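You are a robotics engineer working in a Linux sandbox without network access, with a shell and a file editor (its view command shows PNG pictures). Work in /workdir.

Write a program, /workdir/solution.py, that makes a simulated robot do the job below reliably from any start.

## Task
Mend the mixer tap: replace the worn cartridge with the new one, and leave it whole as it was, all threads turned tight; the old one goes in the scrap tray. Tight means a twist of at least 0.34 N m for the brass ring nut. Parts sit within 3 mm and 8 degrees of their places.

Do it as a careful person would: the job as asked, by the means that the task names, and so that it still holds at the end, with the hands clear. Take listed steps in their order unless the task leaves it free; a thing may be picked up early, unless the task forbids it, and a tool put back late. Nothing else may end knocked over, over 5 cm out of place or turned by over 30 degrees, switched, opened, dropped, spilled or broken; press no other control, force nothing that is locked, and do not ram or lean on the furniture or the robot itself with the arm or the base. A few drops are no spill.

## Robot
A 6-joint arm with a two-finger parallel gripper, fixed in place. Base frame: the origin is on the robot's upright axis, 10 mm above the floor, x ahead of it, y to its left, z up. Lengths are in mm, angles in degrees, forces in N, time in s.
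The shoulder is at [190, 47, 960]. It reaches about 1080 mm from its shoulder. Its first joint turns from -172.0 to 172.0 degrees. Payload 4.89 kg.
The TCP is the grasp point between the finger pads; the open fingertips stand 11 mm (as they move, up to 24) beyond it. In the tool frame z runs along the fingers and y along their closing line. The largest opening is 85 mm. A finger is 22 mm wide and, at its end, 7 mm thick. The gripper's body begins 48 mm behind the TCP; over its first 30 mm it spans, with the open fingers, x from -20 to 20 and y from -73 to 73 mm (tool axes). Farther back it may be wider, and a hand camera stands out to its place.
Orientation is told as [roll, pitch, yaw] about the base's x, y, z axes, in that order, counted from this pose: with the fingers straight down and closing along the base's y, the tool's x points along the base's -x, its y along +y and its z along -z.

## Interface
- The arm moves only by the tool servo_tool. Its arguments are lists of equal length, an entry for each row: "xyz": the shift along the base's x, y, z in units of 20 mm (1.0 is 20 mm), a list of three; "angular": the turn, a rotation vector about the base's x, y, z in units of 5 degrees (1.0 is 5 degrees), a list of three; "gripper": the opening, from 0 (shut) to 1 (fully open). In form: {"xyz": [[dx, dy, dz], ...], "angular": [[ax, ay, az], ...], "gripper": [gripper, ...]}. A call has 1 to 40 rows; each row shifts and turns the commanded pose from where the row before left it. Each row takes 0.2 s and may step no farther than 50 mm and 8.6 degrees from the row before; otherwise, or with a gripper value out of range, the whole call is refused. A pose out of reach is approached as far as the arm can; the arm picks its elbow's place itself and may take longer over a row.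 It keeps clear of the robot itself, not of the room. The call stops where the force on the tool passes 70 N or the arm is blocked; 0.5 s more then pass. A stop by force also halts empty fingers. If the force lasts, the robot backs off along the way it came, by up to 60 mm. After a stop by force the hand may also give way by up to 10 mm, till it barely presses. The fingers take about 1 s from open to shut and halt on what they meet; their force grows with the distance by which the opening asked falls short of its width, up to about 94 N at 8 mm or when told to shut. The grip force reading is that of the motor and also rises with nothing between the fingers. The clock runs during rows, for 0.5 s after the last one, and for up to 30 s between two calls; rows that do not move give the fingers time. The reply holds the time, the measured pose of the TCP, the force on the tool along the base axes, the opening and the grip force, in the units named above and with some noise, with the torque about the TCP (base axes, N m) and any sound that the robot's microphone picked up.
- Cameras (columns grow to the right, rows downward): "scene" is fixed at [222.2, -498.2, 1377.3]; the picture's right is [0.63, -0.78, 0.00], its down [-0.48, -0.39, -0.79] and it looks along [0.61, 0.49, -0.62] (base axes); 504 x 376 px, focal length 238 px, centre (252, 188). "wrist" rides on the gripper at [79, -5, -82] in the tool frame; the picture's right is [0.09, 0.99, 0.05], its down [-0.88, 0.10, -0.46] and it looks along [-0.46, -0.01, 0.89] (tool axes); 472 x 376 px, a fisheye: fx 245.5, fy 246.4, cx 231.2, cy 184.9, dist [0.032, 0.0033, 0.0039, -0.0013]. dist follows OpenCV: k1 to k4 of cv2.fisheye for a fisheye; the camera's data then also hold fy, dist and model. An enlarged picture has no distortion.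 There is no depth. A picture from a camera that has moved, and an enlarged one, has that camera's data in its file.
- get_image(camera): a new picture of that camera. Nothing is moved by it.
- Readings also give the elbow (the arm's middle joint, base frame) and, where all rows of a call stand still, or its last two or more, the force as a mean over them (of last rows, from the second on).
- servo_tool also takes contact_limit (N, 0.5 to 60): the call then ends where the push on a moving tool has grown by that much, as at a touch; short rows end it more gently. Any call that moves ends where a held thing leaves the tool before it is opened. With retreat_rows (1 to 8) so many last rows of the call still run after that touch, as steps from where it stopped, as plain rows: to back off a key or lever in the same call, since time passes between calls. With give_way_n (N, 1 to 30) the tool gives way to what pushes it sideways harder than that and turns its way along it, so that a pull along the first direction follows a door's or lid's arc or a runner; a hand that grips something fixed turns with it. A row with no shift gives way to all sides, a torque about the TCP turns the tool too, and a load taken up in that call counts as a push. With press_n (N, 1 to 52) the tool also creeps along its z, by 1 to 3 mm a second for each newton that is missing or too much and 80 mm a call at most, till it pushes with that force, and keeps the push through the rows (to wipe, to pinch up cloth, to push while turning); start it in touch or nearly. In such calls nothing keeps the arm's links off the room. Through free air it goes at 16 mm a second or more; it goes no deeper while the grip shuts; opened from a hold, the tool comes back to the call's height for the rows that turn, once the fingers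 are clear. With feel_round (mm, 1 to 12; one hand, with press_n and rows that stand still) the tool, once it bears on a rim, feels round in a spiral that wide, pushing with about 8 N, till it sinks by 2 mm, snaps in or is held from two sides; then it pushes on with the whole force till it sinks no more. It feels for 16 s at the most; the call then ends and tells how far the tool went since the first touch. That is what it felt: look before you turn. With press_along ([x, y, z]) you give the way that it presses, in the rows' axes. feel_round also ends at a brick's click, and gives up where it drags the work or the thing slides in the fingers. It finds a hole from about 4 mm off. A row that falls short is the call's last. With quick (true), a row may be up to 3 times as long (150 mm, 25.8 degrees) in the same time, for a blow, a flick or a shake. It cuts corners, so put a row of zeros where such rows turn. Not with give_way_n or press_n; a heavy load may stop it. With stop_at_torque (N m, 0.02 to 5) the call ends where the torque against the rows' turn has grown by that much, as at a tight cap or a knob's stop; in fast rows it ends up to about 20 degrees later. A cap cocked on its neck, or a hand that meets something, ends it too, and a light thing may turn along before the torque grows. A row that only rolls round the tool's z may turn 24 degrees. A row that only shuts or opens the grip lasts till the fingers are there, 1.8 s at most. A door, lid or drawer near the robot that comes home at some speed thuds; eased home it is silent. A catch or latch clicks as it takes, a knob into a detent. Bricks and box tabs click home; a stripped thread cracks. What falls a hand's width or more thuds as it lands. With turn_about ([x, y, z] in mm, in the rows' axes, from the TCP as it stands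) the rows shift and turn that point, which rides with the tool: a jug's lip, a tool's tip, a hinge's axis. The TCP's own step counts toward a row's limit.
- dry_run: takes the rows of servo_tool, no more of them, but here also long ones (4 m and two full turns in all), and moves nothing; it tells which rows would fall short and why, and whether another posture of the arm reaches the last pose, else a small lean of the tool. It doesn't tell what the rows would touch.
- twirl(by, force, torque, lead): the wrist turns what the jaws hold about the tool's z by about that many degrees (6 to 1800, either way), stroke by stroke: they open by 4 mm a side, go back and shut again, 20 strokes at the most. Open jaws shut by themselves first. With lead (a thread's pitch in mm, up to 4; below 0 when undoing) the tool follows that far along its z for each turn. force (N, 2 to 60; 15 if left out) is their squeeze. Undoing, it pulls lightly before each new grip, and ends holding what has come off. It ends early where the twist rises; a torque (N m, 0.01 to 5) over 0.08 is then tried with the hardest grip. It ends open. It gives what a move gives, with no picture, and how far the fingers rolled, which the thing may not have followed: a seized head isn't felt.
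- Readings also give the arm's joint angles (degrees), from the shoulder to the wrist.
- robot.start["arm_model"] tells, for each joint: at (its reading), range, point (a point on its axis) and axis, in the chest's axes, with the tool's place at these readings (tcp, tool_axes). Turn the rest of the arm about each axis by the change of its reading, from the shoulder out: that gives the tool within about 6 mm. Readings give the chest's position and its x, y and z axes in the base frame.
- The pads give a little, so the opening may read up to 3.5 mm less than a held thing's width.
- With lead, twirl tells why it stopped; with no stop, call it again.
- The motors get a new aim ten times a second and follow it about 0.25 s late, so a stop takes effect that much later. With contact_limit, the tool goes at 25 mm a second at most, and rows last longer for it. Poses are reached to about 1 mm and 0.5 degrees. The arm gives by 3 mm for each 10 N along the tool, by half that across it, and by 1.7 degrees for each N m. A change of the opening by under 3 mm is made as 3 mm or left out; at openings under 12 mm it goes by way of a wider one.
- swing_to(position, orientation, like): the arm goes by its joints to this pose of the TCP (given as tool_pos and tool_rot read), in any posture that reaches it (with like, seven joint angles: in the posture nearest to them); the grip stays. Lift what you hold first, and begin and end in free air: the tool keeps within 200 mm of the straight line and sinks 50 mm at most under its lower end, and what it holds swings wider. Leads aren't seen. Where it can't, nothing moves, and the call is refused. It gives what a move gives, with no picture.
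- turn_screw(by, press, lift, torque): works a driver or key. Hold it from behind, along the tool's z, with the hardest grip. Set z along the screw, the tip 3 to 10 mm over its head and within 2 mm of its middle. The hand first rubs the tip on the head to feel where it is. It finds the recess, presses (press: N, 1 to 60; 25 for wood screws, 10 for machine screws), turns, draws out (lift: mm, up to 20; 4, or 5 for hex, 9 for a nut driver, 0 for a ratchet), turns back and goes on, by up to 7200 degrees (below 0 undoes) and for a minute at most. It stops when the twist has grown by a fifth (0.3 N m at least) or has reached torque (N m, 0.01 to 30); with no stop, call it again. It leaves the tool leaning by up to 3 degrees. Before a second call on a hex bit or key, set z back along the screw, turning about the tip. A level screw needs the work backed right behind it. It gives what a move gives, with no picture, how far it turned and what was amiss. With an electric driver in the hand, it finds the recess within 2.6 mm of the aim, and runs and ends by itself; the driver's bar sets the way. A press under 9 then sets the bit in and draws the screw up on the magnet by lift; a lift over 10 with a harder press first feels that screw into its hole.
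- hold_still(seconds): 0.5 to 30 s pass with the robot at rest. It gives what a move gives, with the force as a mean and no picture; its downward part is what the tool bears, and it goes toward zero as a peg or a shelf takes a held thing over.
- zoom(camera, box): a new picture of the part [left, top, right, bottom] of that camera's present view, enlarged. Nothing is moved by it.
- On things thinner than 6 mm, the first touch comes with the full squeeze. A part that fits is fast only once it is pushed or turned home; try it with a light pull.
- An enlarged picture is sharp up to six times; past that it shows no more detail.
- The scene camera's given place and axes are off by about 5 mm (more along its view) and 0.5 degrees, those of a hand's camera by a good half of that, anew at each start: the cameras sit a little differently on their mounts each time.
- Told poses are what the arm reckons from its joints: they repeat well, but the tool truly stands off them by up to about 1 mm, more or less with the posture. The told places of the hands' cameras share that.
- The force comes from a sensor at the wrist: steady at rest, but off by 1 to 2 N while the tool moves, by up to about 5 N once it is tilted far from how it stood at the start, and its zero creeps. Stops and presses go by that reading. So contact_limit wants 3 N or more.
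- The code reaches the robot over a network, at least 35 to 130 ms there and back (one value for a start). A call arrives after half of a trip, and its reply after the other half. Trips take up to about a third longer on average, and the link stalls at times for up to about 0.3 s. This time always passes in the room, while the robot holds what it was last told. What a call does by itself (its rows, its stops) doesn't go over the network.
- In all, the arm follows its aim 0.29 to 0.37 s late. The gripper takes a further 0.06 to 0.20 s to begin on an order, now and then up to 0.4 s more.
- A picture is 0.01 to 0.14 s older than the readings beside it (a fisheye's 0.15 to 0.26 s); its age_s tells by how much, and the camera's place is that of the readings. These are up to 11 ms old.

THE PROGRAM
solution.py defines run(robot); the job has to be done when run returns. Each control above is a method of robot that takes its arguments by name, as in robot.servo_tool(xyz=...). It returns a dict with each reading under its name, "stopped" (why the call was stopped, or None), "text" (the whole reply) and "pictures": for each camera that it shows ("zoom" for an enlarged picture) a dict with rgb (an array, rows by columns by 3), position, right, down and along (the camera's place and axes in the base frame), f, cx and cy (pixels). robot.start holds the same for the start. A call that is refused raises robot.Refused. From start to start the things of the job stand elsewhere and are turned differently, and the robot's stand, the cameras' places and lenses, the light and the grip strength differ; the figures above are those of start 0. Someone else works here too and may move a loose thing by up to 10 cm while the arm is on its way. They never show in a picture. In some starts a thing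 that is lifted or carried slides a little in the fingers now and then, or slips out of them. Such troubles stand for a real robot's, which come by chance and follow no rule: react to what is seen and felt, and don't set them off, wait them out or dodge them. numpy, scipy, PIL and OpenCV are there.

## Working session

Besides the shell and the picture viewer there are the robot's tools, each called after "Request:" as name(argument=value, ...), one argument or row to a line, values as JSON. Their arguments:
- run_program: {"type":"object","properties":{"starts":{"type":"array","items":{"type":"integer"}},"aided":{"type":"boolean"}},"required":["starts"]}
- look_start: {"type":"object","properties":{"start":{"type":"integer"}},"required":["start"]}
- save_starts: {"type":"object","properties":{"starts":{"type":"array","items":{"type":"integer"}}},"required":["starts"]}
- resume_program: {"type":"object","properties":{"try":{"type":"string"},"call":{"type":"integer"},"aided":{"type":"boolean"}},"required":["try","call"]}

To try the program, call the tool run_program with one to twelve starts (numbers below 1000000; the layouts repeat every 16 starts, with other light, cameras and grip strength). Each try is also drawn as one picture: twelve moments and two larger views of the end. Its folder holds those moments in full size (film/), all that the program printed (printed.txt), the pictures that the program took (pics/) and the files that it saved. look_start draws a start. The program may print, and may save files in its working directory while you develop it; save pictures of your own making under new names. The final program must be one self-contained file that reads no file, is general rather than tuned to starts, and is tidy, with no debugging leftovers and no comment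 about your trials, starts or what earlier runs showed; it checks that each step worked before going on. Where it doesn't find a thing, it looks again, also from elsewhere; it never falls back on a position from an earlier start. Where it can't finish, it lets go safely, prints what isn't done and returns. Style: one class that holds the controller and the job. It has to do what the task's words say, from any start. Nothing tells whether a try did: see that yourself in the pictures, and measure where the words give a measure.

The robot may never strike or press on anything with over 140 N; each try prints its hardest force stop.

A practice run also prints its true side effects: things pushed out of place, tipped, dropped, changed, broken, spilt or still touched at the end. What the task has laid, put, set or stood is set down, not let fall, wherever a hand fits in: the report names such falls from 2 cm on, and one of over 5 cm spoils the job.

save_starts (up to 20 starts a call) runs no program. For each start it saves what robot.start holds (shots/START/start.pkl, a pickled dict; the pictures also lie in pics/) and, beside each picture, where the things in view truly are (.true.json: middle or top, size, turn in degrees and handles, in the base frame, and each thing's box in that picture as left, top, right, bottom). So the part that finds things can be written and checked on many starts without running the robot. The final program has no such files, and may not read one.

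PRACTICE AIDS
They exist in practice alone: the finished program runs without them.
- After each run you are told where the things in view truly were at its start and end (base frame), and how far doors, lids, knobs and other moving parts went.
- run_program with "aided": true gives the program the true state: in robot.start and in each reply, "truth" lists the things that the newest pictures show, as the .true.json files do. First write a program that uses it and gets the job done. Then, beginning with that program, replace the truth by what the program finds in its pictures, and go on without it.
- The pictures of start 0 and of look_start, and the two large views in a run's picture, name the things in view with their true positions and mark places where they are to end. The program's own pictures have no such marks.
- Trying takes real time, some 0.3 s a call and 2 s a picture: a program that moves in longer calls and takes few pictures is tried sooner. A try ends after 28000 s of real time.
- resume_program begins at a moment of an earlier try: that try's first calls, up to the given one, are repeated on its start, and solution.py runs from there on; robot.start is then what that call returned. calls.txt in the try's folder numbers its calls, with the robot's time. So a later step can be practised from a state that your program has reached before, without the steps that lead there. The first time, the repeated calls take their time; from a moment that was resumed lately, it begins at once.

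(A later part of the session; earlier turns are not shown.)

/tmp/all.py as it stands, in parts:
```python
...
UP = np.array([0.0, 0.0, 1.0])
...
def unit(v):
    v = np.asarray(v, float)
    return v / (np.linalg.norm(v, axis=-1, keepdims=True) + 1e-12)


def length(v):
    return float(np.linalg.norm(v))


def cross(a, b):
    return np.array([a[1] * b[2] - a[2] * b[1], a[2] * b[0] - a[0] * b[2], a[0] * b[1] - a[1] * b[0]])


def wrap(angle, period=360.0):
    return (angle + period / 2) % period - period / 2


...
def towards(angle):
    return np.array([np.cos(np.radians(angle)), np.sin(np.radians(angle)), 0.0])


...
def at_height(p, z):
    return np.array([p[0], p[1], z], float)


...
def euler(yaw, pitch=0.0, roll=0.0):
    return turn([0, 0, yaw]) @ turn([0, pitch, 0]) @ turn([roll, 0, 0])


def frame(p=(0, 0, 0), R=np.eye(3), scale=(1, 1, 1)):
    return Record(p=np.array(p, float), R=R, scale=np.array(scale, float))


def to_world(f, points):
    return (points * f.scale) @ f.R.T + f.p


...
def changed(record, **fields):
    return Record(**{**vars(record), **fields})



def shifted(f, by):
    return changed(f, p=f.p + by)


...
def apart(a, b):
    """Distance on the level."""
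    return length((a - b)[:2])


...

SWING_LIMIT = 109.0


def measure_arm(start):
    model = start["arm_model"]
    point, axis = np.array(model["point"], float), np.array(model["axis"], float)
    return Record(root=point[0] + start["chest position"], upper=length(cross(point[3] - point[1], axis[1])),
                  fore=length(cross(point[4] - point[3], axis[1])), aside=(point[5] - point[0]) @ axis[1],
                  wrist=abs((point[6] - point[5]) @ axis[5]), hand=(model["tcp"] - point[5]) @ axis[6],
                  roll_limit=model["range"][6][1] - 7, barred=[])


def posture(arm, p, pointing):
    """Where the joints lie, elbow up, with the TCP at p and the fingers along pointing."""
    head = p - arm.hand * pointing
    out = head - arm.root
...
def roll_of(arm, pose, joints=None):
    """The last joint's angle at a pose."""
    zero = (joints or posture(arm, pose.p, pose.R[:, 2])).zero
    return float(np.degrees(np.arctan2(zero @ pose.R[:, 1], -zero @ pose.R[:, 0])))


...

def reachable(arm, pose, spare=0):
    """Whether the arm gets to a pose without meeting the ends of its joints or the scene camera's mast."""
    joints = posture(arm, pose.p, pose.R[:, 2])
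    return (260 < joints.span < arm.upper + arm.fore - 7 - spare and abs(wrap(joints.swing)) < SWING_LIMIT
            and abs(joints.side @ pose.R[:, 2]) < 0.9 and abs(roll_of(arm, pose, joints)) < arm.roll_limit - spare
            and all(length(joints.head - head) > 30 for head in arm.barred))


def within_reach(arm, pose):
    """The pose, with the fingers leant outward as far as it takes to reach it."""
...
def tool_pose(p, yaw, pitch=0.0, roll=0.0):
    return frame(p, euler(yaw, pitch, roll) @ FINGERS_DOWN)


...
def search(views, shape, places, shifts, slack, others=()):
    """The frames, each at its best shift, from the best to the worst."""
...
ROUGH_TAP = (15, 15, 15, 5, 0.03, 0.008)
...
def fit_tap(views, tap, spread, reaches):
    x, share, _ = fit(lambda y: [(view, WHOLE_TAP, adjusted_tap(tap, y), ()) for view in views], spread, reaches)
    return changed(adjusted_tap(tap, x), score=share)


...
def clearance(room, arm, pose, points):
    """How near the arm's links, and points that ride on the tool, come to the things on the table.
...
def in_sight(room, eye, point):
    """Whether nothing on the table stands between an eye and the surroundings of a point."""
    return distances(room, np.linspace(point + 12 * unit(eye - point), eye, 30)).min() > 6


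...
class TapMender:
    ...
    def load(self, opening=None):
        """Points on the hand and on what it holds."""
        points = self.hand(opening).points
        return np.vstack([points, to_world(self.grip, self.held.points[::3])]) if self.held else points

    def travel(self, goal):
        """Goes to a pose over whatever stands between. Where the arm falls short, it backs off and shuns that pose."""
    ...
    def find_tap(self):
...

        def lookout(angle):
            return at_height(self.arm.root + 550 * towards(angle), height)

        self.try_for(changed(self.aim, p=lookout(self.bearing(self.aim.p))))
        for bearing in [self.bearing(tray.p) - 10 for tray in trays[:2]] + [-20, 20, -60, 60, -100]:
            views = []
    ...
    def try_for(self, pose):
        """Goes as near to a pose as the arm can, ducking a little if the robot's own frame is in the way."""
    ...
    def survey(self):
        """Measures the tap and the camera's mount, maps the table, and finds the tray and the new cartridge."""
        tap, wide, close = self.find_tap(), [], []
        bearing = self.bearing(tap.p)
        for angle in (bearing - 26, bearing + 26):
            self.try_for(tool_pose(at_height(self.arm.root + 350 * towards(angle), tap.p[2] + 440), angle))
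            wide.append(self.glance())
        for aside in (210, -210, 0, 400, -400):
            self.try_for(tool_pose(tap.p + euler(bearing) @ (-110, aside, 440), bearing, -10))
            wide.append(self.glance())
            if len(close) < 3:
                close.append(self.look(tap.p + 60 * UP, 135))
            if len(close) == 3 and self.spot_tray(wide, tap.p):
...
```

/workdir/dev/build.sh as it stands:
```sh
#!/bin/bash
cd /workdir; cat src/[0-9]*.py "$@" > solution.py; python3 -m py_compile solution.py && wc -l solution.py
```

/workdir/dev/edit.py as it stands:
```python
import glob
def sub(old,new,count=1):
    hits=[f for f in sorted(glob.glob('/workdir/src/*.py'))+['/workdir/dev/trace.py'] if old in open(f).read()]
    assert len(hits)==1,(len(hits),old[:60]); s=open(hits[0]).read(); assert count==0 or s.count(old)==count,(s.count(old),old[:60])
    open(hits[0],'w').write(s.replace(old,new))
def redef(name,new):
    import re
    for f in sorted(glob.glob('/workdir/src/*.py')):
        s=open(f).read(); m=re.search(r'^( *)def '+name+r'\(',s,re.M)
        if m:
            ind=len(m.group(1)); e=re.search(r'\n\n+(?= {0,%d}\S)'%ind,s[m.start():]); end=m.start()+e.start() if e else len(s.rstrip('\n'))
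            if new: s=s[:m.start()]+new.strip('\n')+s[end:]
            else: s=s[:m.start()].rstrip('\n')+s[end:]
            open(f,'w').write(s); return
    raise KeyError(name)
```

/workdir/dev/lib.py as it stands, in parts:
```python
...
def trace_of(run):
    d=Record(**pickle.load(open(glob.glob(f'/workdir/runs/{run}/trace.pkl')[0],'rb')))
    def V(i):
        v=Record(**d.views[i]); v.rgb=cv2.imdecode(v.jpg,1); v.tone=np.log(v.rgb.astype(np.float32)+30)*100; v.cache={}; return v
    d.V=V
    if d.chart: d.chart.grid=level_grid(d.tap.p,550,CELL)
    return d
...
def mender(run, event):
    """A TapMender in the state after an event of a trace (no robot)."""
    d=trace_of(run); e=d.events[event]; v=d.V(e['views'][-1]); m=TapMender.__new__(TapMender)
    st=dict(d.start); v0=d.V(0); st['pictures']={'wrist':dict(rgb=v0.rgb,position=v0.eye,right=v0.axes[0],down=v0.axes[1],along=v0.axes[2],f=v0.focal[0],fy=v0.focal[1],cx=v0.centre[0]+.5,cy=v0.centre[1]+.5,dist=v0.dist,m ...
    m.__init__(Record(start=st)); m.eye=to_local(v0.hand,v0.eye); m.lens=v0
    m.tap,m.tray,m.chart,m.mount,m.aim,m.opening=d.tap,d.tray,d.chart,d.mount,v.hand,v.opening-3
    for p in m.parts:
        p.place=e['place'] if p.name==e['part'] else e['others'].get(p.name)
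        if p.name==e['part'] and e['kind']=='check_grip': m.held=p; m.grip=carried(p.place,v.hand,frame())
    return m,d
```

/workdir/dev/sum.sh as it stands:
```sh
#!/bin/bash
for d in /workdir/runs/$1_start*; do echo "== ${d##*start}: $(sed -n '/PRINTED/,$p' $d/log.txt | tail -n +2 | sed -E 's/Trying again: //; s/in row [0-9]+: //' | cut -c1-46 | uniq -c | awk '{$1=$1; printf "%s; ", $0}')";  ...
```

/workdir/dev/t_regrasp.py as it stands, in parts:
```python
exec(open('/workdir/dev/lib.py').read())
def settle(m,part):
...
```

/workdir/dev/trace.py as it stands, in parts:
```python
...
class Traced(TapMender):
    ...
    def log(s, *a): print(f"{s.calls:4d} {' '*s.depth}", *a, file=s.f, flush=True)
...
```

```bash
cd /workdir && cat > /tmp/e.py <<'E'
exec(open('/workdir/dev/edit.py').read())
sub('''SWING_LIMIT = 109.0


''','')
redef('measure_arm','''
def measure_arm(start):
    """The arm's lengths, and the corner of its base plate on which the scene camera's mast stands."""
    model = start["arm_model"]
    point, axis = np.array(model["point"], float), np.array(model["axis"], float)
    root = point[0] + start["chest position"]
    return Record(root=root, upper=length(cross(point[3] - point[1], axis[1])),
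                  fore=length(cross(point[4] - point[3], axis[1])), aside=(point[5] - point[0]) @ axis[1],
                  wrist=abs((point[6] - point[5]) @ axis[5]), hand=(model["tcp"] - point[5]) @ axis[6],
                  roll_limit=model["range"][6][1] - 7, barred=[],
                  mast=root + (-160, np.copysign(170, start["pictures"]["scene"]["position"][1]), 0))
''')
redef('reachable','''
def mast_gap(arm, joints):
    """How far the forearm passes from the scene camera's mast."""
    forearm = at_height(joints.wrist - joints.elbow, 0)
    along = np.clip((arm.mast - joints.elbow) @ unit(forearm), 0, length(forearm))
    return apart(joints.elbow + along * unit(forearm), arm.mast)


def reachable(arm, pose, spare=0):
    """Whether the arm gets to a pose without meeting the ends of its joints or the robot's own frame."""
    joints = posture(arm, pose.p, pose.R[:, 2])
    return (260 < joints.span < arm.upper + arm.fore - 7 - spare and abs(wrap(joints.swing)) < 122
            and abs(joints.side @ pose.R[:, 2]) < 0.9 and abs(roll_of(arm, pose, joints)) < arm.roll_limit - spare
            and mast_gap(arm, joints) > 94 and all(length(joints.head - head) > 30 for head in arm.barred))
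''')
sub('''        def lookout(angle):
            return at_height(self.arm.root + 550 * towards(angle), height)

        self.try_for(changed(self.aim, p=lookout(self.bearing(self.aim.p))))
''','''        def lookout(angle, radius=550):
            return at_height(self.arm.root + radius * towards(angle), height)

        # Behind the camera's mast the arm has to swing before it can draw in.
        first, reach = self.bearing(self.aim.p), apart(self.aim.p, self.arm.root)
        for bearing in np.copysign(np.arange(abs(first) - 5, 85, -5), first):
            self.try_for(changed(self.aim, p=lookout(bearing, reach)))
        self.try_for(changed(self.aim, p=lookout(self.bearing(self.aim.p))))
''')
sub("for angle in (bearing - 26, bearing + 26):","for angle in np.clip((bearing - 26, bearing + 26), -80, 80):")
redef('go_over','''
    def lookouts(self, point, rise, turned_by):
        """The poses over a point that the arm has room for, the handiest first."""
        room = self.room()
        options = itertools.product((0, 30, 60, 100, 150, 210, 280), range(-150, 151, 30), (0, 60))
        for extra, yaw, aside in sorted(options, key=lambda o: o[0] + 0.9 * abs(wrap(o[1] - turned_by)) + 2 * o[2]):
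            pose = tool_pose(point + (rise + extra) * UP, self.bearing(point) + yaw)
            pose = within_reach(self.arm, shifted(pose, -aside * pose.R[:, 0]))
            if reachable(self.arm, pose) and clearance(room, self.arm, pose, self.load()) >= 16:
                yield pose

    def go_over(self, point, rise, turned_by=0.0, part=None):
        """Brings the hand over a point, so that the camera sees it if that can be. Gives whether there was room."""
        room, options = self.room([part]), (point, rise, turned_by)
        seeing = (pose for pose in self.lookouts(*options) if in_sight(room, to_world(pose, self.eye), point))
        pose = next(itertools.chain(seeing, self.lookouts(*options)), None)
        if pose:
            self.travel(pose)
        return bool(pose)
''')
s=open('/workdir/dev/lib.py').read()
s=s.replace("st['pictures']={'wrist'","st['pictures']={'scene':dict(position=[0,-500,1500]),'wrist'"); open('/workdir/dev/lib.py','w').write(s)
E
python3 /tmp/e.py; dev/build.sh dev/trace.py; dev/sum.sh 028 | grep == | cut -c1-200; grep -B12 -A3 '!! put_on\|!! take_off\|!! scrap' runs/028_start82/log.txt | cut -c1-190 | head -60
```

```text
2077 solution.py
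== 115: 1 stopped the held thing left the tool; the comm; 1 Stopped: the new cartridge wasn't found. Not d; 
== 131: 1 Stopped: the tap couldn't be measured. Not don; 
== 50: 1 The tap is mended.; 
== 51: 1 The tap is mended.; 
== 67: 1 stopped the held thing left the tool; the comm; 1 The tap is mended.; 
== 74: 1 The tap is mended.; 
== 75: 1 The tap is mended.; 
== 77: 1 stopped the held thing left the tool; the comm; 1 The tap is mended.; 
== 82: 1 stopped the held thing left the tool; the comm; 1 the lever didn't come to rest where it should; 1 The tap is mended.; 
== 83: 1 The tap is mended.; 
== 84: 1 The tap is mended.; 
== 99: 1 The tap is mended.; 
  33   find lever
  38     = search_tap <[ 727.9 -350.6  865.5] t1 y-1 s0.65>
  38    = inspect lever True <[ 727.9 -350.8  865.5] t0 y-1 s0.65> v19 ERR [-0.5  0.   0.2] tilt 0/0 yaw -0
  38   pick_up lever f
  38    = choose_grasp [<[ 727.9 -350.8  889.2] t180 y149> 65.0]
  40    = recheck lever True <[ 728.3 -351.1  865.6] t0 y-2 s0.74> v21 ERR [-0.2 -0.2  0.3] tilt 0/0 yaw -1
  41    = touch_down 0.6
  44    . [ 728.  -350.7  916.4] off [ 0.1  0.1 -0.8] F [-0.1 -0.1 -1.8] T [0.05, -0.01, -0.01] g 48.8 42.0  heard: pop
  46    = check_grip lever 0.8 <[ 728.4 -350.8  895.9] t0 y-1 s0.60> v22 ERR [-0.1 -0.2  0.5] tilt 0/0 yaw -0
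  46   set_down
  47    . [ 717.4 -412.3  906.7] off [ 24.6  93.7 130.9] F [ 0.  -0.2  0.5] T [0.02, 0.03, 0.02] g 43.2 0.0 stopped in row 8: the held thing left the tool; the commanded pose is  heard: thud
  47    !! set_down stopped in row 8: the held thing left the tool; the commanded pose is now the measured one
  47   !! take_off stopped in row 8: the held thing left the tool; the commanded pose is now the measured one
  47  recover
  50  take_off lever
  50   find lever
--
  93    = check_grip lever 7.1 <[ 696.2 -505.   780.3] t178 y-134 s0.75> v36 ERR [-1.5 -1.1 -1.2] tilt 178/178 yaw -180
  93   set_down
  94    . [ 644.  -229.1  974.4] off [-0.4 -0.  -0.2] F [-0.4 -2.2 -3.6] T [0.09, -0.18, 0.21] g 48.3 20.3 
  95    . [ 588.8 -123.2  786.5] off [ 0.1  0.1 -1. ] F [-0.3 -2.5 -3.4] T [0.0, -0.07, 0.12] g 48.3 20.4 
  96    = check_grip lever 5.0 <[ 594.2 -133.2  793.9] t173 y135 s0.76> v37 ERR [-0.8  0.6 -0.9] tilt 173/173 yaw -179
  97    . [ 588.2 -122.6  792. ] off [-0.2  0.2 -0.4] F [-0.  -2.5 -3.7] T [-0.05, -0.08, 0.09] g 48.3 19.8 
  98    = check_grip lever 0.6 <[ 593.3 -133.   799.3] t173 y135 s0.77> v38 ERR [-0.7  0.8 -0.6] tilt 173/173 yaw -179
  99    . [ 588.2 -122.6  792. ] off [-0.5 -0.2 -0.5] F [-0.1 -2.5 -3.7] T [-0.03, -0.07, 0.11] g 48.3 19.6 
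 100    . [ 588.7 -122.2  792.6] off [-0.   0.2  0.1] F [-0.1 -2.6 -3.9] T [-0.13, -0.09, 0.04] g 48.3 20.1 
 101    = touch_down 0.4
 102    . [ 588.9 -122.4  787.6] off [0.2 0.  0.1] F [-0.1 -2.5 -3.8] T [-0.04, -0.08, 0.1] g 48.3 19.8 
 102    !! set_down the lever didn't come to rest where it should
 102   !! take_off the lever didn't come to rest where it should
 102  recover
 103   . [ 588.9 -122.4  787.6] off [0.2 0.  0.1] F [-0.1 -2.5 -3.8] T [-0.05, -0.08, 0.09] g 48.3 19.8 
 104   = check_grip lever 7.2 <[ 593.5 -130.8  795.3] t177 y135 s0.76> v39 ERR [-0.7  0.7 -1.2] tilt 177/177 yaw -179
```

```bash
cd /workdir && cat src/20_shapes.py src/22_parts.py src/30_views.py
```

```text
# ------------------------------------------------------------------ shapes
# A shape is a set of solids (turned or convex) with the edges that show on them.

def ring(r, z, x=0.0, y=0.0, n=40):
    a = (np.arange(n) + 0.5) * 2 * np.pi / n
    c, s = np.cos(a), np.sin(a)
    return np.stack([x + r * c, y + r * s, z + 0 * a, -s, c, 0 * a], 1)


def line(a, b, n):
    a, b = np.array(a, float), np.array(b, float)
    t = ((np.arange(n) + 1.0) / (n + 1))[:, None]
    return np.hstack([a + t * (b - a), np.tile(unit(b - a), (n, 1))])


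def turned(outer, inner=None, place=frame()):
    """A solid of revolution; its profiles are rows of (radius, height)."""
    return Record(outer=np.array(outer, float), place=place, planes=None,
                  inner=None if inner is None else np.array(inner, float))


def convex(corners):
    corners = np.array(corners, float)
    return Record(corners=corners, planes=np.unique(ConvexHull(corners).equations.round(6), axis=0))


def box_corners(xs, ys, zs):
    return np.array(list(itertools.product(xs, ys, zs)), float)


def box_edges(corners, counts):
    return [line(corners[i], corners[i | bit], n)
            for bit, n in zip((4, 2, 1), counts) for i in range(8) if n and not i & bit]


def make_shape(solids, edges):
    return Record(solids=solids, edges=np.vstack(edges) if edges else np.zeros((0, 6)))


def inside(shape, points, skin=0.4):
    hit = np.zeros(points.shape[:-1], bool)
    for solid in shape.solids:
        if solid.planes is not None:
            hit |= (points @ solid.planes[:, :3].T + solid.planes[:, 3]).max(-1) < -skin
            continue
        q = to_local(solid.place, points)
        r, z = np.hypot(q[..., 0], q[..., 1]), q[..., 2]
        radii, heights = solid.outer.T
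        within = (z > heights[0] + skin) & (z < heights[-1] - skin) & (r < np.interp(z, heights, radii) - skin)
        if solid.inner is not None:
            within &= r > np.interp(z, solid.inner[:, 1], solid.inner[:, 0]) + skin
        hit |= within
    return hit


def flanks(solid, eye):
    """The lines along which the sight from the eye grazes a turned solid."""
    e = to_local(solid.place, eye)
    rows = []
    for (r0, z0), (r1, z1) in zip(solid.outer[:-1], solid.outer[1:]):
        if z1 - z0 < 4.5:
            continue
        cosine = (r0 + (r1 - r0) * (e[2] - z0) / (z1 - z0)) / (np.hypot(e[0], e[1]) + 1e-9)
        if abs(cosine) > 0.97:
            continue
        for side in (-1, 1):
            d = towards(heading(e) + side * np.degrees(np.arccos(cosine)))
            ends = to_world(solid.place, np.array([r0 * d + z0 * UP, r1 * d + z1 * UP]))
            rows.append(line(*ends, 2 if z1 - z0 < 9 else 7))
    return rows


def all_edges(shape, eye):
    round_solids = (s for s in shape.solids if s.planes is None)
    return np.vstack([shape.edges] + [row for s in round_solids for row in flanks(s, eye)])


SIGHT_STEPS = np.concatenate([np.arange(1.0, 12, 1.2), np.arange(12, 50, 2.5), np.arange(50, 150, 5.0)])


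def hidden(points, eye, things):
    """Which points the things, pairs of shape and frame, hide from the eye."""
    probes = points[:, None] + unit(eye - points)[:, None] * SIGHT_STEPS[:, None]
    covered = np.zeros(len(points), bool)
    for shape, place in things:
        covered |= inside(shape, to_local(place, probes)).any(1)
    return covered



def surface(shape, step):
    """Points on a shape's surface, about a step apart."""
    points = []
    for solid in shape.solids:
        if solid.planes is None:
            profile = np.vstack([(0, solid.outer[0, 1]), solid.outer, (0, solid.outer[-1, 1])])
            points += [to_world(solid.place, ring(r, z, n=int(2 + 9 * r / step))[:, :3]) for a, b in zip(profile, profile[1:])
                       for r, z in np.linspace(a, b, int(2 + 1.5 * length(b - a) / step))]
            continue
        points.append(solid.corners)
        for face in solid.corners[ConvexHull(solid.corners).simplices]:
            n = int(2 + 1.5 * length(np.ptp(face, axis=0)) / step)
            points.append(np.array([(i, j, n - i - j) for i in range(n + 1) for j in range(n + 1 - i)]) @ face / n)
    points = np.vstack(points)
    return points[np.unique(np.rint(points / step), axis=0, return_index=True)[1]]

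# The tap's parts at their nominal size. Origin: the middle of the underside; z: up the tap's axis;
# x: away from the spout. Their true width and height scales are measured at every start.

def lathe_part(outer, inner=None, marks=(), solids=(), edges=()):
    rims = [ring(r, z, n=int(14 + 1.4 * r)) for r, z in [*outer, *marks]]
    return make_shape([turned(outer, inner), *solids], [*rims, *edges])


def cartridge_shape(sides):
    lugs = [box_corners((-2.95, 2.95), (side * 16.6, side * 19.2), (20.6, 26.4)) for side in sides]
    return lathe_part([(15.6, 0), (16.8, 1.3), (16.8, 34.5), (16.1, 35.3), (11.9, 35.31), (11.9, 50.5),
                       (11.15, 51.3), (4.8, 51.31), (4.8, 70.25), (3.6, 71.4)],
                      marks=[(16.9, 4.2), (16.9, 6.2)], solids=[convex(lug) for lug in lugs],
                      edges=[e for lug in lugs for e in box_edges(lug, (3, 1, 3))])


def lever_shape():
    arm = np.array([(x, y, z) for x, zs in ((-83.8, (25.4, 31.7)), (-19, (16, 26))) for y in (-9.7, 9.7) for z in zs])
    dots = [ring(2.2, 27.45, -9.6, y, 10) for y in (-3.83, 3.83)]
    return lathe_part([(22, 0), (22, 24.1), (19.6, 27.4)], [(5.3, 0), (5.3, 20), (-1, 20.1)], marks=[(5.3, 0)],
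                      solids=[convex(arm)], edges=dots + box_edges(arm, (14, 5, 0)))


def body_shape():
    plate = box_corners(PLATE[0], PLATE[1], (0, PLATE_TOP))
    along_spout = frame((0, 0, 43.2), euler(0, -81.65))
    nose = ring(11.9, 108.5, n=20)
    nose = np.hstack([to_world(along_spout, nose[:, :3]), nose[:, 3:] @ along_spout.R.T])
    column = turned([(28.7, PLATE_TOP), (28.7, 20.7), (25.5, 20.71), (25.5, 72.6), (19.2, 72.61), (19.2, MOUTH)],
                    [(-1, 62.5), (17.4, 62.6), (17.4, MOUTH)])
    screws = [ring(4, 18, x, y, 14) for x in (-59.5, 45) for y in (-54.5, 54.5)]
    return make_shape([convex(plate), column, turned([(11.9, 24), (11.9, 108.5)], place=along_spout)],
                      box_edges(plate, (16, 16, 0)) + screws + [ring(28.7, 20.7), ring(25.5, 72.6), ring(19.2, MOUTH), nose])


def stacked(layers):
    solids, edges = [], []
    for shape, z in layers:
        edges.append(shape.edges + [0, 0, z, 0, 0, 0])
        solids += [convex(s.corners + z * UP) if s.planes is not None else
                   changed(s, place=changed(s.place, p=s.place.p + z * UP)) for s in shape.solids]
    return make_shape(solids, edges)


PLATE = ((-71.5, 56.8), (-66.6, 66.6))
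PLATE_TOP = 17.0
MOUTH = 88.0
PLATE_MIDDLE = np.array([np.mean(PLATE[0]), 0, PLATE_TOP])
BODY = body_shape()
BODY_POINTS = surface(BODY, 3)
LEVER = lever_shape()
CARTRIDGE = cartridge_shape((-1, 1))
BARREL = cartridge_shape(())
LUGS = make_shape(CARTRIDGE.solids, [e for lug in CARTRIDGE.solids[1:] for e in box_edges(lug.corners, (4, 2, 4))])
DOME = lathe_part([(25.4, 0), (25.4, 33), (20.2, 38.3)], [(23.5, 0), (23.5, 32), (12.6, 32.01), (12.6, 38.3)],
                  marks=[(12.6, 38.3), (23.5, 0), (12.6, 32)])
NUT = lathe_part([(22.85, 0), (22.85, 21), (22.3, 25.4)], [(19.8, 0), (19.8, 21), (12.55, 21.01), (12.55, 25.4)],
                 marks=[(12.55, 25.4), (19.8, 0), (12.55, 21)])
SEAT = {"cartridge": 63.0, "nut": 77.2, "dome": 72.8, "lever": 115.0}
WHOLE_TAP = stacked([(BODY, 0), (DOME, SEAT["dome"]), (LEVER, SEAT["lever"])])


def fingertip(opening):
    """How far the fingertips stand beyond the TCP; the linkage swings them forward as they shut."""
    return np.sqrt(57.15 ** 2 - (min(opening, 85) / 2 - 4.9) ** 2) - 32.4


@lru_cache(maxsize=None)
def hand_shape(opening):
    tip, y = fingertip(opening), opening / 2
    pad = ((y, tip), (y + 7.5, tip), (y + 13, tip - 22), (y + 13, tip - 39), (y, tip - 39))
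    links = ((y + 1, tip - 39), (y + 14, tip - 38), (y + 33, tip - 46), (70, -85), (12, -85))
    solids = [convex([(x, side * a, b) for x in (-half, half) for a, b in profile])
              for profile, half in ((pad, 11), (links, 19)) for side in (-1, 1)]
    return make_shape(solids + [convex(np.vstack([ring(39, z, n=10)[:, :3] for z in (-64, -150)]))], [])


# ---------------------------------------------------------------- pictures

def make_view(picture, hand=None, opening=None):
    """A picture with its camera; hand is the tool's frame if the camera rides on it."""
    rgb = np.ascontiguousarray(picture["rgb"])
    return Record(rgb=rgb, tone=np.log(rgb.astype(np.float32) + 30) * 100, cache={},
                  eye=np.array(picture["position"], float),
                  axes=np.array([picture[k] for k in ("right", "down", "along")], float),
                  focal=np.array([picture["f"], picture.get("fy") or picture["f"]], float),
                  centre=np.array([picture["cx"], picture["cy"]], float) - 0.5,
                  dist=np.array(picture["dist"], float) if picture.get("model") == "fisheye" else None,
                  hand=hand, opening=opening)


def remounted(view, error):
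    """The view with its camera shifted and turned on the hand (mm, degrees; tool axes)."""
    R = view.hand.R
    return changed(view, eye=view.eye + R @ error[:3], axes=view.axes @ turn(R @ error[3:6]).T)


def bent(view, angle):
    (k1, k2, k3, k4), square = view.dist, angle * angle
    return angle * (1 + square * (k1 + square * (k2 + square * (k3 + square * k4))))


def project(view, points):
    q = (np.asarray(points, float) - view.eye) @ view.axes.T
    if view.dist is None:
        gain = 1 / np.maximum(q[..., 2], 1e-3)
    else:
        r = np.sqrt(q[..., 0] ** 2 + q[..., 1] ** 2) + 1e-9
        gain = bent(view, np.minimum(np.arctan2(r, q[..., 2]), 1.6)) / r
    return q[..., :2] * gain[..., None] * view.focal + view.centre


def sight(view, pixel):
    q = (np.asarray(pixel, float) - view.centre) / view.focal
    if view.dist is not None:
        r = length(q) + 1e-9
        angles = np.linspace(0, 1.5, 200)
        q = q / r * np.tan(np.interp(r, bent(view, angles), angles))
    return unit(np.append(q, 1) @ view.axes)


def on_level(view, pixel, z):
    d = sight(view, pixel)
    return view.eye + d * (z - view.eye[2]) / min(d[2], -0.05)


def magnification(view, point):
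    """Pixels per mm near a point."""
    side = unit(cross(point - view.eye, view.axes[1]))
    return length(project(view, point + side) - project(view, point))


def sample(image, pixels, nearest=False):
    flat = np.clip(pixels, -9, 9999).reshape(-1, 2).astype(np.float32)
    rows = np.pad(flat, ((0, -len(flat) % 512 or 512), (0, 0))).reshape(-1, 512, 2)
    values = cv2.remap(image, rows, None, cv2.INTER_NEAREST if nearest else cv2.INTER_LINEAR)
    return values.reshape((-1,) + image.shape[2:])[:len(flat)].reshape(pixels.shape[:-1] + image.shape[2:])


def usable(view):
    """Mask of the pixels that show the room: not the border, the lens's rim or the hand."""
    if "usable" not in view.cache:
        mask = np.zeros(view.rgb.shape[:2], np.uint8)
        mask[3:-3, 3:-3] = 1
        if view.dist is not None:
            v, u = np.indices(mask.shape)
            mask[np.hypot(u - view.centre[0], v - view.centre[1]) > 0.98 * view.focal[0]] = 0
        if view.hand is not None:
            for solid in hand_shape(view.opening).solids:
                corners = to_world(view.hand, solid.corners)
                corners = (corners[:, None] + corners[None]).reshape(-1, 3) / 2
                corners = corners[(corners - view.eye) @ view.axes[2] > 8]
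                pixels = np.clip(project(view, corners), -20000, 20000).astype(np.int32)
                cv2.fillConvexPoly(mask, cv2.convexHull(pixels), 0)
        view.cache["usable"] = cv2.erode(mask, np.ones((3, 3), np.uint8))
    return view.cache["usable"]


def smoothed(view, blur):
    key = ("smoothed", round(blur, 1))
    if key not in view.cache:
        view.cache[key] = cv2.GaussianBlur(view.tone, (0, 0), key[1])
    return view.cache[key]


def outline(view, shape, place, others=()):
    """The edges of a placed shape that show in a view, in the shape's own axes."""
    edges = all_edges(shape, to_local(place, view.eye))
    points = to_world(place, edges[:, :3])
    shown = sample(usable(view), project(view, points), nearest=True) > 0
    shown[shown] = ~hidden(points[shown], view.eye, [(shape, place), *others])
    return edges[shown]


def trace(view, edges, place):
    """Where edges fall in a view, and their normals there."""
    pixels = project(view, to_world(place, edges[:, :3]))
    along = unit(project(view, to_world(place, edges[:, :3] + 0.2 * edges[:, 3:])) - pixels)
    return pixels, along[:, ::-1] * [1, -1]


def match_edges(view, shape, place, reach, others=()):
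    """For each visible edge point, the edge of the picture that lies across it within reach (mm)."""
    edges = outline(view, shape, place, others)
    if len(edges) < 4:
        return Record(points=np.zeros((0, 3)), normals=np.zeros((0, 2)), zoom=1.0, count=0,
                      targets=np.zeros((0, 2)), weights=np.zeros(0))
    pixels, normals = trace(view, edges, place)
    zoom = magnification(view, to_world(place, edges[:, :3].mean(0)))
    span = max(2.5, reach * zoom)
    image = smoothed(view, 0.8 if span < 8 else 1.4)
    offsets = np.arange(-np.ceil(span) - 2, np.ceil(span) + 3)
    probes = pixels[:, None] + normals[:, None] * offsets[:, None]
    aside = 1.5 * (normals[:, ::-1] * [1, -1])[:, None]
    left, middle, right = (sample(image, probes + k * aside) for k in (-1, 0, 1))
    across = np.linalg.norm(np.gradient(left + middle + right, axis=1), axis=2) / 3
    slant = np.linalg.norm(right - left, axis=2)[:, 1:-1] / 3
    before, here, after = across[:, :-2], across[:, 1:-1], across[:, 2:]
    peak = (here >= before) & (here > after) & (here > 1.0) & (slant < 0.6 * here)
    peak &= sample(usable(view), probes[:, 1:-1], nearest=True) > 0
    strength = here / (here + 4)
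    merit = peak * strength * np.exp(-1.2 * (offsets[1:-1] / span) ** 2)
    best = (np.arange(len(edges)), merit.argmax(1))
    shift = offsets[1:-1][best[1]] + 0.5 * (after - before)[best] / ((2 * here - before - after)[best] + 1e-6)
    found = merit[best] > 0
    return Record(points=edges[found, :3], normals=normals[found], zoom=zoom, count=len(edges),
                  targets=(pixels + normals * shift[:, None])[found], weights=strength[best][found])


def misfit(match, view, place):
    """Distances (mm) of matched edge points from their edges in the picture."""
    pixels = project(view, to_world(place, match.points))
    return ((pixels - match.targets) * match.normals).sum(1) / match.zoom


def solve(scene, matches, spread, x, width):
    """The parameters that best lay matched edge points on their edges, heedless of those far beyond width."""
    def misfits(y):
        return np.concatenate([misfit(m, entry[0], entry[2]) for m, entry in zip(matches, scene(y))])

    strengths = np.concatenate([m.weights for m in matches])
    widths = np.concatenate([np.full(len(m.points), max(width, 0.5 / m.zoom)) for m in matches])
    r = misfits(x)
    slopes = np.stack([misfits(x + d) - r for d in np.diag(spread) * 0.01], 1) * 100
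    for _ in range(4):
        w = strengths / (widths ** 2 + r ** 2) / (1 + (r / widths / 2) ** 2)
        normal = slopes.T @ (slopes * w[:, None]) + np.eye(len(x))
        x = x - spread * np.linalg.solve(normal, slopes.T @ (w * r) + x / spread)
        r = misfits(x)
    return x


def fit(scene, spread, reaches, x=None):
    """Fits parameters, zero to within spread at first, so that modelled edges meet pictured ones.

    scene(parameters) lists (view, shape, frame, other things). Gives the parameters, the share
    of the edge points in view that lie on an edge of the picture, and how many are in view.
    """
    spread = np.asarray(spread, float)
    x = np.zeros(len(spread)) if x is None else x
    for reach in reaches:
        matches = [match_edges(view, shape, place, reach, others) for view, shape, place, others in scene(x)]
        x = solve(scene, matches, spread, x, reach / 3)
    met = sum(np.minimum(m.weights * 2.5, 1)[np.abs(misfit(m, view, place)) < max(0.45, 0.9 / m.zoom)].sum()
              for m, (view, _, place, _) in zip(matches, scene(x)))
    count = sum(m.count for m in matches)
    return x, float(met / (count + 10)), count


def edge_field(view, blur):
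    """The directions of the edges near each pixel, as vectors at twice their normal's angle."""
    if "edges" not in view.cache:
        dy, dx = np.gradient(smoothed(view, 0.8), axis=(0, 1))
        doubled = np.stack([(dx * dx - dy * dy).sum(2), (2 * dx * dy).sum(2)], -1)
        size = np.linalg.norm(doubled, axis=2) ** 0.5
        angle = np.arctan2(doubled[..., 1], doubled[..., 0]) / 2
        pixels, normals = np.stack(np.indices(size.shape)[::-1], -1), np.stack([np.cos(angle), np.sin(angle)], -1)
        ridge = (size >= sample(size, pixels + normals)) & (size > sample(size, pixels - normals)) & (usable(view) > 0)
        strength = np.maximum(size - max(0.8, 1.5 * np.percentile(size[usable(view) > 0], 35)), 0)
        view.cache["edges"] = (unit(doubled) * (ridge * strength / (strength + 3))[..., None]).astype(np.float32)
    key = ("edges", 1.3 ** round(np.log(max(blur, 1)) / np.log(1.3)))
    if key not in view.cache:
        field = cv2.GaussianBlur(view.cache["edges"], (0, 0), key[1]) * 2.5 * key[1]
        view.cache[key] = field / np.maximum(1, np.linalg.norm(field, axis=2, keepdims=True))
    return view.cache[key]


def agreement(view, shape, place, shifts, slack, others=(), most=90):
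    """How well a shape's edges meet the picture's to within slack (mm), for each of some shifts."""
    edges = outline(view, shape, place, others)
    if len(edges) < 4:
        return np.zeros(len(shifts))
    chosen = edges[np.linspace(0, len(edges) - 1, min(most, len(edges))).astype(int)]
    nx, ny = trace(view, chosen, place)[1].T
    points = to_world(place, chosen[:, :3])
    field = sample(edge_field(view, slack * magnification(view, points.mean(0))), project(view, points + shifts[:, None]))
    return (field[..., 0] @ (nx * nx - ny * ny) + field[..., 1] @ (2 * nx * ny)) * len(edges) ** 0.5 / len(chosen)


def search(views, shape, places, shifts, slack, others=()):
    """The frames, each at its best shift, from the best to the worst."""
    found = []
    for place in places:
        scores = sum(agreement(view, shape, place, shifts, slack, others) for view in views) / len(views)
        found.append(changed(place, p=place.p + shifts[scores.argmax()], score=float(scores.max())))
    return sorted(found, key=lambda place: -place.score)


def weakest_share(view, shape, place, others):
    """The share of a shape's edges that a picture bears out, for the direction of edges where it is least."""
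    match = match_edges(view, shape, place, 1.2, others)
    met = match.normals[(np.abs(misfit(match, view, place)) < max(0.8, 1.2 / match.zoom)) & (match.weights > 0.25)]
    normals = trace(view, outline(view, shape, place, others), place)[1]
    return np.linalg.eigvals(np.linalg.solve(normals.T @ normals + np.eye(2), met.T @ met)).real.min()
```

```bash
cd /workdir && cat src/40_table.py src/50_find.py; dev/build.sh; awk 'length>120{print FILENAME":"FNR": "length}' src/*.py | tr '\n' ' '; python3 -m pyflakes solution.py 2>&1 | head; dev/build.sh dev/trace.py
```

```text
# ----------------------------------------------- the table and its clutter

def chroma(tone):
    return np.stack([tone[..., 0] - tone[..., 1], tone[..., 2] - tone[..., 1]], -1)


def disc(radius):
    return cv2.getStructuringElement(cv2.MORPH_ELLIPSE, (2 * int(radius) + 1,) * 2)


def smooth_pixels(view):
    room, fine = usable(view) > 0, smoothed(view, 1.0) - smoothed(view, 3.0)
    rough = cv2.GaussianBlur(np.sqrt(sum((g * g).sum(2) for g in np.gradient(fine, axis=(0, 1)))), (0, 0), 0.8)
    return room & (rough < 2.2 * np.percentile(rough[room], 25) + 0.25)


def tinted_like(view, spots):
    """Which pixels have the tint of most of the spots, allowing for shade and for sheen."""
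    tint, light = chroma(smoothed(view, 1.4)), smoothed(view, 1.0).mean(2)
    shade = np.clip(light - np.median(light[spots]), -70, 25) / 20
    v, u = (np.indices(light.shape) - np.mean(spots, 1)[:, None, None]) / 200
    terms = np.dstack([np.ones(light.shape), shade, u, v, u * u / 2, u * v / 2, v * v / 2])
    trend = np.zeros((7, 2))
    trend[0] = np.median(tint[spots], 0)
    for _ in range(4):
        weighted = terms[spots].T / (1 + ((tint[spots] - terms[spots] @ trend) ** 2).sum(1) / 4) ** 2
        trend = np.linalg.solve(weighted @ terms[spots] + np.diag([1e-6] + [1.0] * 6), weighted @ tint[spots])
    return (usable(view) > 0) & (np.linalg.norm(tint - terms @ trend, axis=2) < 4.5 - 1.5 * np.minimum(shade, 0))


def bare_table(view, samples):
    """Mask of the pixels that show the table top, given points that mostly lie on it."""
    smooth = smooth_pixels(view)
    pixels = project(view, samples)
    pixels = pixels[sample(smooth.astype(np.uint8), pixels, nearest=True) > 0]
    seeds = spots = tuple(np.rint(pixels).astype(int).T[::-1])
    mask = np.zeros_like(smooth)
    for _ in range(3):
        if len(spots[0]) < 12:
            break
        alike = tinted_like(view, spots)
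        labels, count = ndimage.label(ndimage.binary_opening(smooth & alike, iterations=2))
        good = (np.bincount(labels[seeds], minlength=count + 1) > 0.05 * len(pixels))[labels] & (labels > 0)
        spots = tuple(np.argwhere(good)[::37].T)
        mask = ndimage.binary_dilation(good, iterations=3, mask=alike)
    return mask.astype(np.uint8)


CELL = 5.0
LEVELS = np.arange(0, 420, CELL)


def cells_of(chart, points):
    steps = np.rint((points[..., :2] - chart.grid[0, 0, :2]) / CELL).astype(int)
    return tuple(np.moveaxis(np.clip(steps, 0, len(chart.grid) - 1), -1, 0))


def filled_hull(mask):
    hull = np.zeros(mask.shape, np.uint8)
    if mask.any():
        cv2.fillConvexPoly(hull, cv2.convexHull(np.argwhere(mask)[:, ::-1].astype(np.int32)), 1)
    return hull > 0


def likeness(views, points):
    """How alike a patch of points looks in the views: the mean correlation of their pairs."""
    patches = [laid_flat(view, smoothed(view, 1.4)[..., 1], points) for view in views]
    pairs = [(a[p & q], b[p & q]) for (a, p), (b, q) in itertools.combinations(patches, 2) if (p & q).mean() > 0.25]
    return np.mean([unit(a - a.mean()) @ unit(b - b.mean()) for a, b in pairs]) if pairs else 0.0


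def lean_board(views, grid, heights, tap):
    """Lowers the largest blot of the map, the leaflet, to the slope that its print shows."""
    labels, count = ndimage.label(ndimage.binary_opening(heights > 0, disc(7)))
    behind = np.bincount(labels[np.linalg.norm(grid - to_world(tap, np.array([250, 0, 0])), axis=2) < 200], minlength=2)
    if not count or behind[1:].max() < 500:
        return
    board = labels == 1 + behind[1:].argmax()
    points = grid[board]
    normals = [tap.R @ towards(angle) for angle in range(-40, 41)]
    back = max(normals, key=lambda n: (points @ n < (points @ n).min() + 14).sum())
    foot = points[points @ back < (points @ back).min() + 14].mean(0)
    across = lattice((4 * cross(UP, back), 35), (4 * UP, 16)) + 80 * UP
    fits = [(likeness(views, foot + across + np.outer(offset + across[:, 2] * lean, back)), offset, lean)
            for offset in range(-24, 25, 6) for lean in np.arange(0.1, 1.01, 0.075)]
    match, offset, lean = max(fits)
    if match > 0.55:
        near = ndimage.binary_dilation(board, disc(2))
        heights[near] = np.minimum(heights[near], 25 + np.maximum((grid[near] - foot) @ back - offset, 0) / (0.9 * lean))


def chart_table(views, tap):
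    """Maps the table round the tap: where its top is, and how high the things on it may stand.

    A point is free where some view shows the bare table behind it.
    """
    grid = level_grid(tap.p, 550, CELL)
    samples = to_world(tap, np.vstack([ring(r, 0, n=60)[:, :3] for r in (105, 125, 150, 200, 260)]))
    masks = [bare_table(view, samples) for view in views]
    bare, seen = np.sum([laid_flat(view, mask, grid) for view, mask in zip(views, masks)], 0)
    top = filled_hull(ndimage.binary_opening(bare >= np.maximum(2, 0.6 * seen), iterations=3))
    cells = np.nonzero(top & (bare == 0))
    columns = grid[cells][:, None] + LEVELS[:, None] * UP
    free = np.any([sample(cv2.erode(mask, disc(1)), project(view, columns), nearest=True) > 0
                   for view, mask in zip(views, masks)], 0)
    heights = np.zeros(top.shape)
    heights[cells] = np.where(free.any(1), LEVELS[free.argmax(1)], LEVELS[-1])
    inset = ndimage.distance_transform_edt(top) * CELL
    heights *= ndimage.binary_dilation(ndimage.binary_opening((heights > 0) & (inset > 12), disc(1)), disc(3))
    lean_board([view for view in views if view.eye[2] > tap.p[2] + 350], grid, heights, tap)
    return Record(grid=grid, top=top, heights=heights, inset=inset)


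# ------------------------------------------------ finding and grasping parts

# Tints: the ranges of red and of blue over green, as 100 times the logarithm of the ratio.
CHROME = ((-20, 40), (-52, 16))
BRASS = ((8, 62), (-160, -33))
DULL = ((-8, 42), (-56, 0))
BLUE = ((-75, 4), (6, 90))


def section(radius, low, high, x=0.0, cost=0):
    """A stretch by which a part can be gripped: on its axis, or flat-sided at x on the lever's arm."""
    return Record(radius=radius, low=low, middle=np.array([x, 0, (low + high) / 2]), cost=cost)


def make_part(name, shape, tint, seat, spins, sections, fit=8):
    """A loose part. It goes on the tap at any of the spins, and begins to bind that fit (mm) short of home."""
    height, points = shape.solids[0].outer[-1, 1], surface(shape, 3)
    return Record(name=name, shape=shape, tint=tint, seat=seat, spins=spins, sections=sections, fit=fit,
                  height=height, middle=UP * height / 2, points=points, hull=points[ConvexHull(points).vertices],
                  place=None, fast=False)


def make_parts():
    """The lever, the dome, the ring nut, the worn cartridge and the new one."""
    any_way = range(0, 360, 15)
    steps = [section(11.9, 35.3, 50.5), section(16.8, 0, 34.5), section(4.8, 51.3, 70, cost=200)]
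    return [make_part("lever", LEVER, CHROME, SEAT["lever"], (0,), [section(22, 0, 24.1), section(9.7, 0, 50, -60, 500)]),
            make_part("dome", DOME, CHROME, SEAT["dome"], any_way, [section(25.4, 4, 33)]),
            make_part("ring nut", NUT, BRASS, SEAT["nut"], any_way, [section(22.85, 0, 24)]),
            make_part("worn cartridge", CARTRIDGE, DULL, SEAT["cartridge"], (0, 180), steps, 21),
            make_part("new cartridge", CARTRIDGE, BLUE, SEAT["cartridge"], (0, 180), steps, 21)]


def middle_of(part, place=None):
    return to_world(place or part.place, part.middle)


def points_of(part, place=None):
    return to_world(place or part.place, part.points)


def tilt_of(place):
    return between(place.R[:, 2], UP)


def stances(part):
    """The turns in which a part can rest on a level top."""
    yaws = range(0, 360, 15)
    if part.shape is LEVER:
        return [euler(yaw, *lean) for lean in ((0, 0), (2.4, 180), (-8.4, 90), (-8.4, -90)) for yaw in range(0, 360, 9)]
    return [euler(0), euler(0, 180)] + [euler(yaw, 90) for yaw in yaws]


LEANING = [euler(yaw, tilt) for tilt in (22, 44, 66, 112, 134, 156) for yaw in range(0, 360, 18)]


def resting(part, R, scale, spot):
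    """The frame of a part that has its middle over a spot and its lowest point on the spot's level."""
    place = frame((0, 0, 0), R, scale)
    return shifted(place, spot - at_height(middle_of(part, place), to_world(place, part.points)[:, 2].min()))


AT_REST = (5, 5, 1.0, 1.0, 1.0, 6, 6)
ON_TAP = (2, 2, 5, 1.5, 1.5, 6, 6)
ANYHOW = (6, 6, 6, 8, 8, 8, 6)
IN_FINGERS = (4, 1.0, 4, 0.7, 5, 0.7, 4)


def fit_part(views, part, place, spread, reaches, others, axes=np.eye(3)):
    """A part's frame, fitted by shifts and turns about the axes and by a spin about its own."""
    middle = middle_of(part, place)

    def nudged(x):
        R = turn(axes @ x[3:6])
        return changed(place, p=middle + R @ (place.p - middle) + axes @ x[:3], R=R @ place.R @ euler(x[6]))

    x, share, count = fit(lambda y: [(view, part.shape, nudged(y), others) for view in views], spread, reaches)
    return changed(nudged(x), share=share, score=share * count ** 0.25)


def squared_up(part, place):
    """The frame, made upright if it is so to within what a picture can tell."""
    if tilt_of(place) > 2.5:
        return place
    middle = frame(middle_of(part, place))
    return carried(place, middle, changed(middle, R=turn(unit(cross(place.R[:, 2], UP)) * tilt_of(place))))


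def locate(views, part, places, shifts, spread, others, axes=np.eye(3), tries=4):
    """The best fit of a part, begun from the likeliest of some frames and shifts."""
    likely = search(views, part.shape, places, shifts, 1.6, others)[:tries]
    return max((fit_part(views, part, place, spread, (3.5, 2, 1.2, 1), others, axes) for place in likely),
               key=lambda place: place.score)


def preferring(plain, *others):
    """The plainest of some fits, unless another is clearly better."""
    return max((plain, *others), key=lambda place: place.score * (1.15 if place is plain else 1))


def without_edges(view, things):
    """The view with the edges of some things, pairs of shape and frame, blanked out."""
    mask = usable(view).copy()
    for shape, place in things:
        edges = outline(view, shape, place)
        ends = [project(view, to_world(place, edges[:, :3] + way * edges[:, 3:])) for way in (-2.2, 2.2)]
        width = int(1 + min(magnification(view, place.p), 12))
        cv2.polylines(mask, list(np.rint(np.stack(ends, 1)).astype(np.int32)), False, 0, width)
    return changed(view, cache={"usable": mask})


def with_lugs(views, place, others):
    """A cartridge's frame, spun about its axis to where its lugs show."""
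    spun = [changed(place, R=place.R @ euler(spin)) for spin in range(-90, 90, 2)]
    views = [without_edges(view, [(BARREL, place)]) for view in views]
    return changed(place, R=search(views, LUGS, spun, np.zeros((1, 3)), 0.5, others)[0].R)


def colour_fits(view, part, place, others):
    """Whether most of what shows of a placed part has the part's tint."""
    points = points_of(part, place)[::3]
    pixels = project(view, points[~hidden(points, view.eye, others)])
    tints = chroma(sample(smoothed(view, 1.4), pixels[sample(usable(view), pixels, nearest=True) > 0]))
    low, high = np.transpose(part.tint)
    return ((low < tints) & (tints < high)).all(1).sum() > 0.5 * len(tints)


def strangers(view, room):
    """Where a view shows something on the table that the map lacks: the middle and radius of each."""
    open_cells = (room.inset > 8) & (room.distances[0] > 6)
    bare, seen = laid_flat(view, bare_table(view, room.grid[open_cells & (room.distances[0] > 25)][::11]), room.grid)
    strange = open_cells & seen & (bare == 0)
    points = room.grid[strange]
    rays = points[:, None] + unit(view.eye - points)[:, None] * np.arange(5, 330, 6.0)[:, None]
    strange[strange] = distances(room, rays).min(1) > 3
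    labels, count = ndimage.label(ndimage.binary_opening(strange, disc(1)))
    blots = sorted((room.grid[labels == label + 1] for label in range(count)), key=len, reverse=True)
    return [(blot.mean(0), length(np.ptp(blot, axis=0)) / 2) for blot in blots if len(blot) * CELL ** 2 > 450]


def grasps(part, place, pitches=range(-170, 181, 10)):
    """Poses in which the fingers close across a part's axis or, if it is squat and on its side, along it."""
    tilt, ground = tilt_of(place), points_of(part, place)[:, 2].min()
    for hold in part.sections[:1] if tilt < 35 and part.shape is CARTRIDGE else part.sections:
        floor = to_world(place, UP * hold.low)[2] - 1 if tilt < 35 and hold.low else ground
        first = 0 if tilt < 35 else heading(cross(place.R[:, 2], UP) @ place.R) - 90
        for spin, pitch in itertools.product((0, 180) if hold.middle[0] else first + np.arange(0, 360, 15), pitches):
            pose = frame(to_world(place, hold.middle), place.R @ euler(spin, pitch) @ FINGERS_DOWN)
            over_arm = part.shape is LEVER and abs(wrap(spin, 180)) > 32
            if pose.R[2, 2] < -0.45 and abs(pose.R[2, 1]) < 0.4 and (not over_arm or tilt > 150):
                yield deepest(pose, 2 * hold.radius * place.scale[0], floor + 15 * over_arm * place.scale[2], hold.cost)
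    if part.shape is not CARTRIDGE and 55 < tilt < 125:
        for yaw, pitch in itertools.product((-90, 90), (0, -15, 15)):
            pose = tool_pose(middle_of(part, place) + 10 * UP, heading(place.R[:, 2]) + yaw, pitch)
            yield deepest(pose, part.height * place.scale[2], ground)


def deepest(pose, width, floor, cost=0):
    """A grasp of that width, drawn back until the fingertips keep off the floor. Leaning adds to its cost."""
    tips = to_world(pose, box_corners((-11, 11), (-width / 2 - 7, width / 2 + 7), (fingertip(width),)))
    back, lean = max(0, floor + 2.5 - tips[:, 2].min()) / -pose.R[2, 2], between(pose.R[:, 2], -UP)
    cost += lean + lean ** 2 / 60 + 60 * abs(pose.R[2, 1]) if back < fingertip(width) + 1 else np.inf
    return changed(drawn_back(pose, back), width=width, cost=cost)


UPS = np.array([tool_pose(UP, 0, pitch, roll).R[2] for pitch in range(-60, 61, 3) for roll in range(-56, 57, 7)])


def ways_to_rest(part, grip, hand):
    """For each stance in which a part, held so, can be left on a level top: a cost, the stance and the tool's turn.

    The stances are 0 upright, 1 on its side, 2 upside down and 3 anyhow. A squat part settles from a fair lean.
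    """
    ups = np.vstack([UPS, grip.R[:, 2]])
    tilts, leans = (np.degrees(np.arccos(np.clip(ups @ axis, -1, 1))) for axis in (grip.R[:, 2], -UP))
    falls = np.maximum(0, 1 + (to_world(grip, part.hull) @ ups.T).min(0) - (hand.hull @ ups.T).min(0))
    effort = np.where((leans < 61) & (falls < 15), leans ** 2 / 60 + 8 * falls, np.inf)
    sidelong = abs(tilts - 90)
    if part.shape is LEVER:
        sidelong = abs(tilts - 81) / 2 + 20 * (abs(ups @ grip.R[:, 0]) > 0.3)
    stances = ((tilts, 3 if part.shape is CARTRIDGE else 36), (sidelong, 9), (180 - tilts, 12), (0 * tilts, 1))
    costs = [np.where(off < most, effort + 2 * off + 450 * k, np.inf) for k, (off, most) in enumerate(stances)]
    best = [(cost.min(), k, ups[cost.argmin()]) for k, cost in enumerate(costs) if cost.min() < np.inf]
    return [(cost, k, FINGERS_DOWN @ turn(unit(cross(up, -UP)) * between(up, -UP))) for cost, k, up in best]


def blue_spot(views, chart):
    """Where on the table something as blue as the new cartridge stands, if anywhere."""
    grid = level_grid(chart.grid.mean((0, 1)), 500, 3)
    votes = 0
    for z in (14, 28, 42):
        shown = [laid_flat(view, view.tone[..., 2] - view.tone[..., 0], grid + z * UP) for view in views]
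        votes = votes + sum((blue > 25) & seen for blue, seen in shown) / (0.3 + sum(seen for _, seen in shown)) / 3
    votes = ndimage.gaussian_filter(votes, 3)
    return grid[peaks(votes, 9, 1)[0]] if votes.max() > 0.3 else None
2004 solution.py
src/20_shapes.py:98: 126 src/22_parts.py:34: 125 src/30_views.py:200: 122 src/35_tap.py:62: 124 src/40_table.py:91: 121 src/45_room.py:13: 123 src/45_room.py:74: 123 src/50_find.py:29: 122 src/70_handling.py:15: 125 src/70_handling.py:165: 121 src/70_handling.py:169: 121 src/70_handling.py:249: 123 src/70_handling.py:252: 124 src/70_handling.py:254: 124 src/70_handling.py:263: 123 src/70_handling.py:301: 121 src/80_job.py:76: 125 src/80_job.py:159: 126 src/80_job.py:181: 123 src/80_job.py:238: 122 
python3.13: No module named pyflakes
2077 solution.py
```

```bash
cd /workdir && cat > /tmp/a.py <<'E'
exec(open('/workdir/dev/lib.py').read())
import re,os
out=[]
for r in sorted(glob.glob('/workdir/runs/02[78]_*')):
    L=open(r+'/log.txt').read(); m=re.search(r'find_tap <\[(.*?)\] t0 y(-?\d+)',L); d=trace_of(os.path.basename(r))
    close=[d.V(i) for i in range(12) if d.views[i]['dist'] is None][:3]
    t0=frame([float(x) for x in m.group(1).split()],euler(float(m.group(2))),d.tap.scale)
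    t=fit_tap(close,t0,ROUGH_TAP,(10,6,4,2,2))
    out.append(f"{r[-8:]} {t.score:.2f}/{d.tap.score:.2f} {(t0.p-d.tap.p).round()} {(t.p-d.tap.p).round()}")
print('\n'.join(out))
E
python3 /tmp/a.py
```

```text
_start62 0.49/0.69 [-3.  3. -6.] [-3.  3. -5.]
_start63 0.62/0.68 [ 2. -2. -1.] [ 2. -2. -0.]
_start64 0.53/0.67 [-3. -0. -3.] [-1.  0. -3.]
_start65 0.59/0.63 [-2. -3. -1.] [-1. -3. -2.]
_start66 0.50/0.63 [-2.  2. -2.] [-0.  1. -3.]
_start67 0.63/0.70 [-4.  2. -1.] [-2.  4.  3.]
_start68 0.57/0.61 [-3.  2. -4.] [-2.  3. -4.]
_start69 0.54/0.67 [-2.  0. -5.] [-2.  1. -4.]
_start70 0.61/0.70 [ 5.  2. -1.] [5. 2. 0.]
_start71 0.62/0.66 [-2.  4.  0.] [-0.  3.  1.]
_start72 0.56/0.63 [ 3.  1. -2.] [ 3. -0. -1.]
_start73 0.61/0.73 [ 2.  4. -2.] [ 2.  4. -0.]
start115 0.62/0.71 [ 4. -0. -8.] [ 4.  0. -6.]
start131 0.10/0.17 [ -9. -13.   6.] [ -7. -14.   6.]
_start50 0.59/0.72 [ 1.  2. -1.] [ 0.  2. -1.]
_start51 0.66/0.70 [ 3.  2. -1.] [3. 1. 1.]
_start67 0.64/0.69 [-4.  2. -1.] [-2.  4.  2.]
_start74 0.61/0.68 [ 2. -2. -5.] [ 2. -2. -3.]
_start75 0.63/0.73 [ 1. -3. -2.] [ 2. -3. -4.]
_start77 0.57/0.71 [-3. -1. -6.] [-2. -1. -6.]
_start82 0.51/0.70 [-1.  2. -4.] [-1.  2. -1.]
_start83 0.50/0.68 [-1.  3.  1.] [-1.  1. -1.]
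_start84 0.60/0.63 [-0. -0. -6.] [-1. -0. -5.]
_start99 0.45/0.67 [1. 1. 2.] [1. 1. 3.]
```

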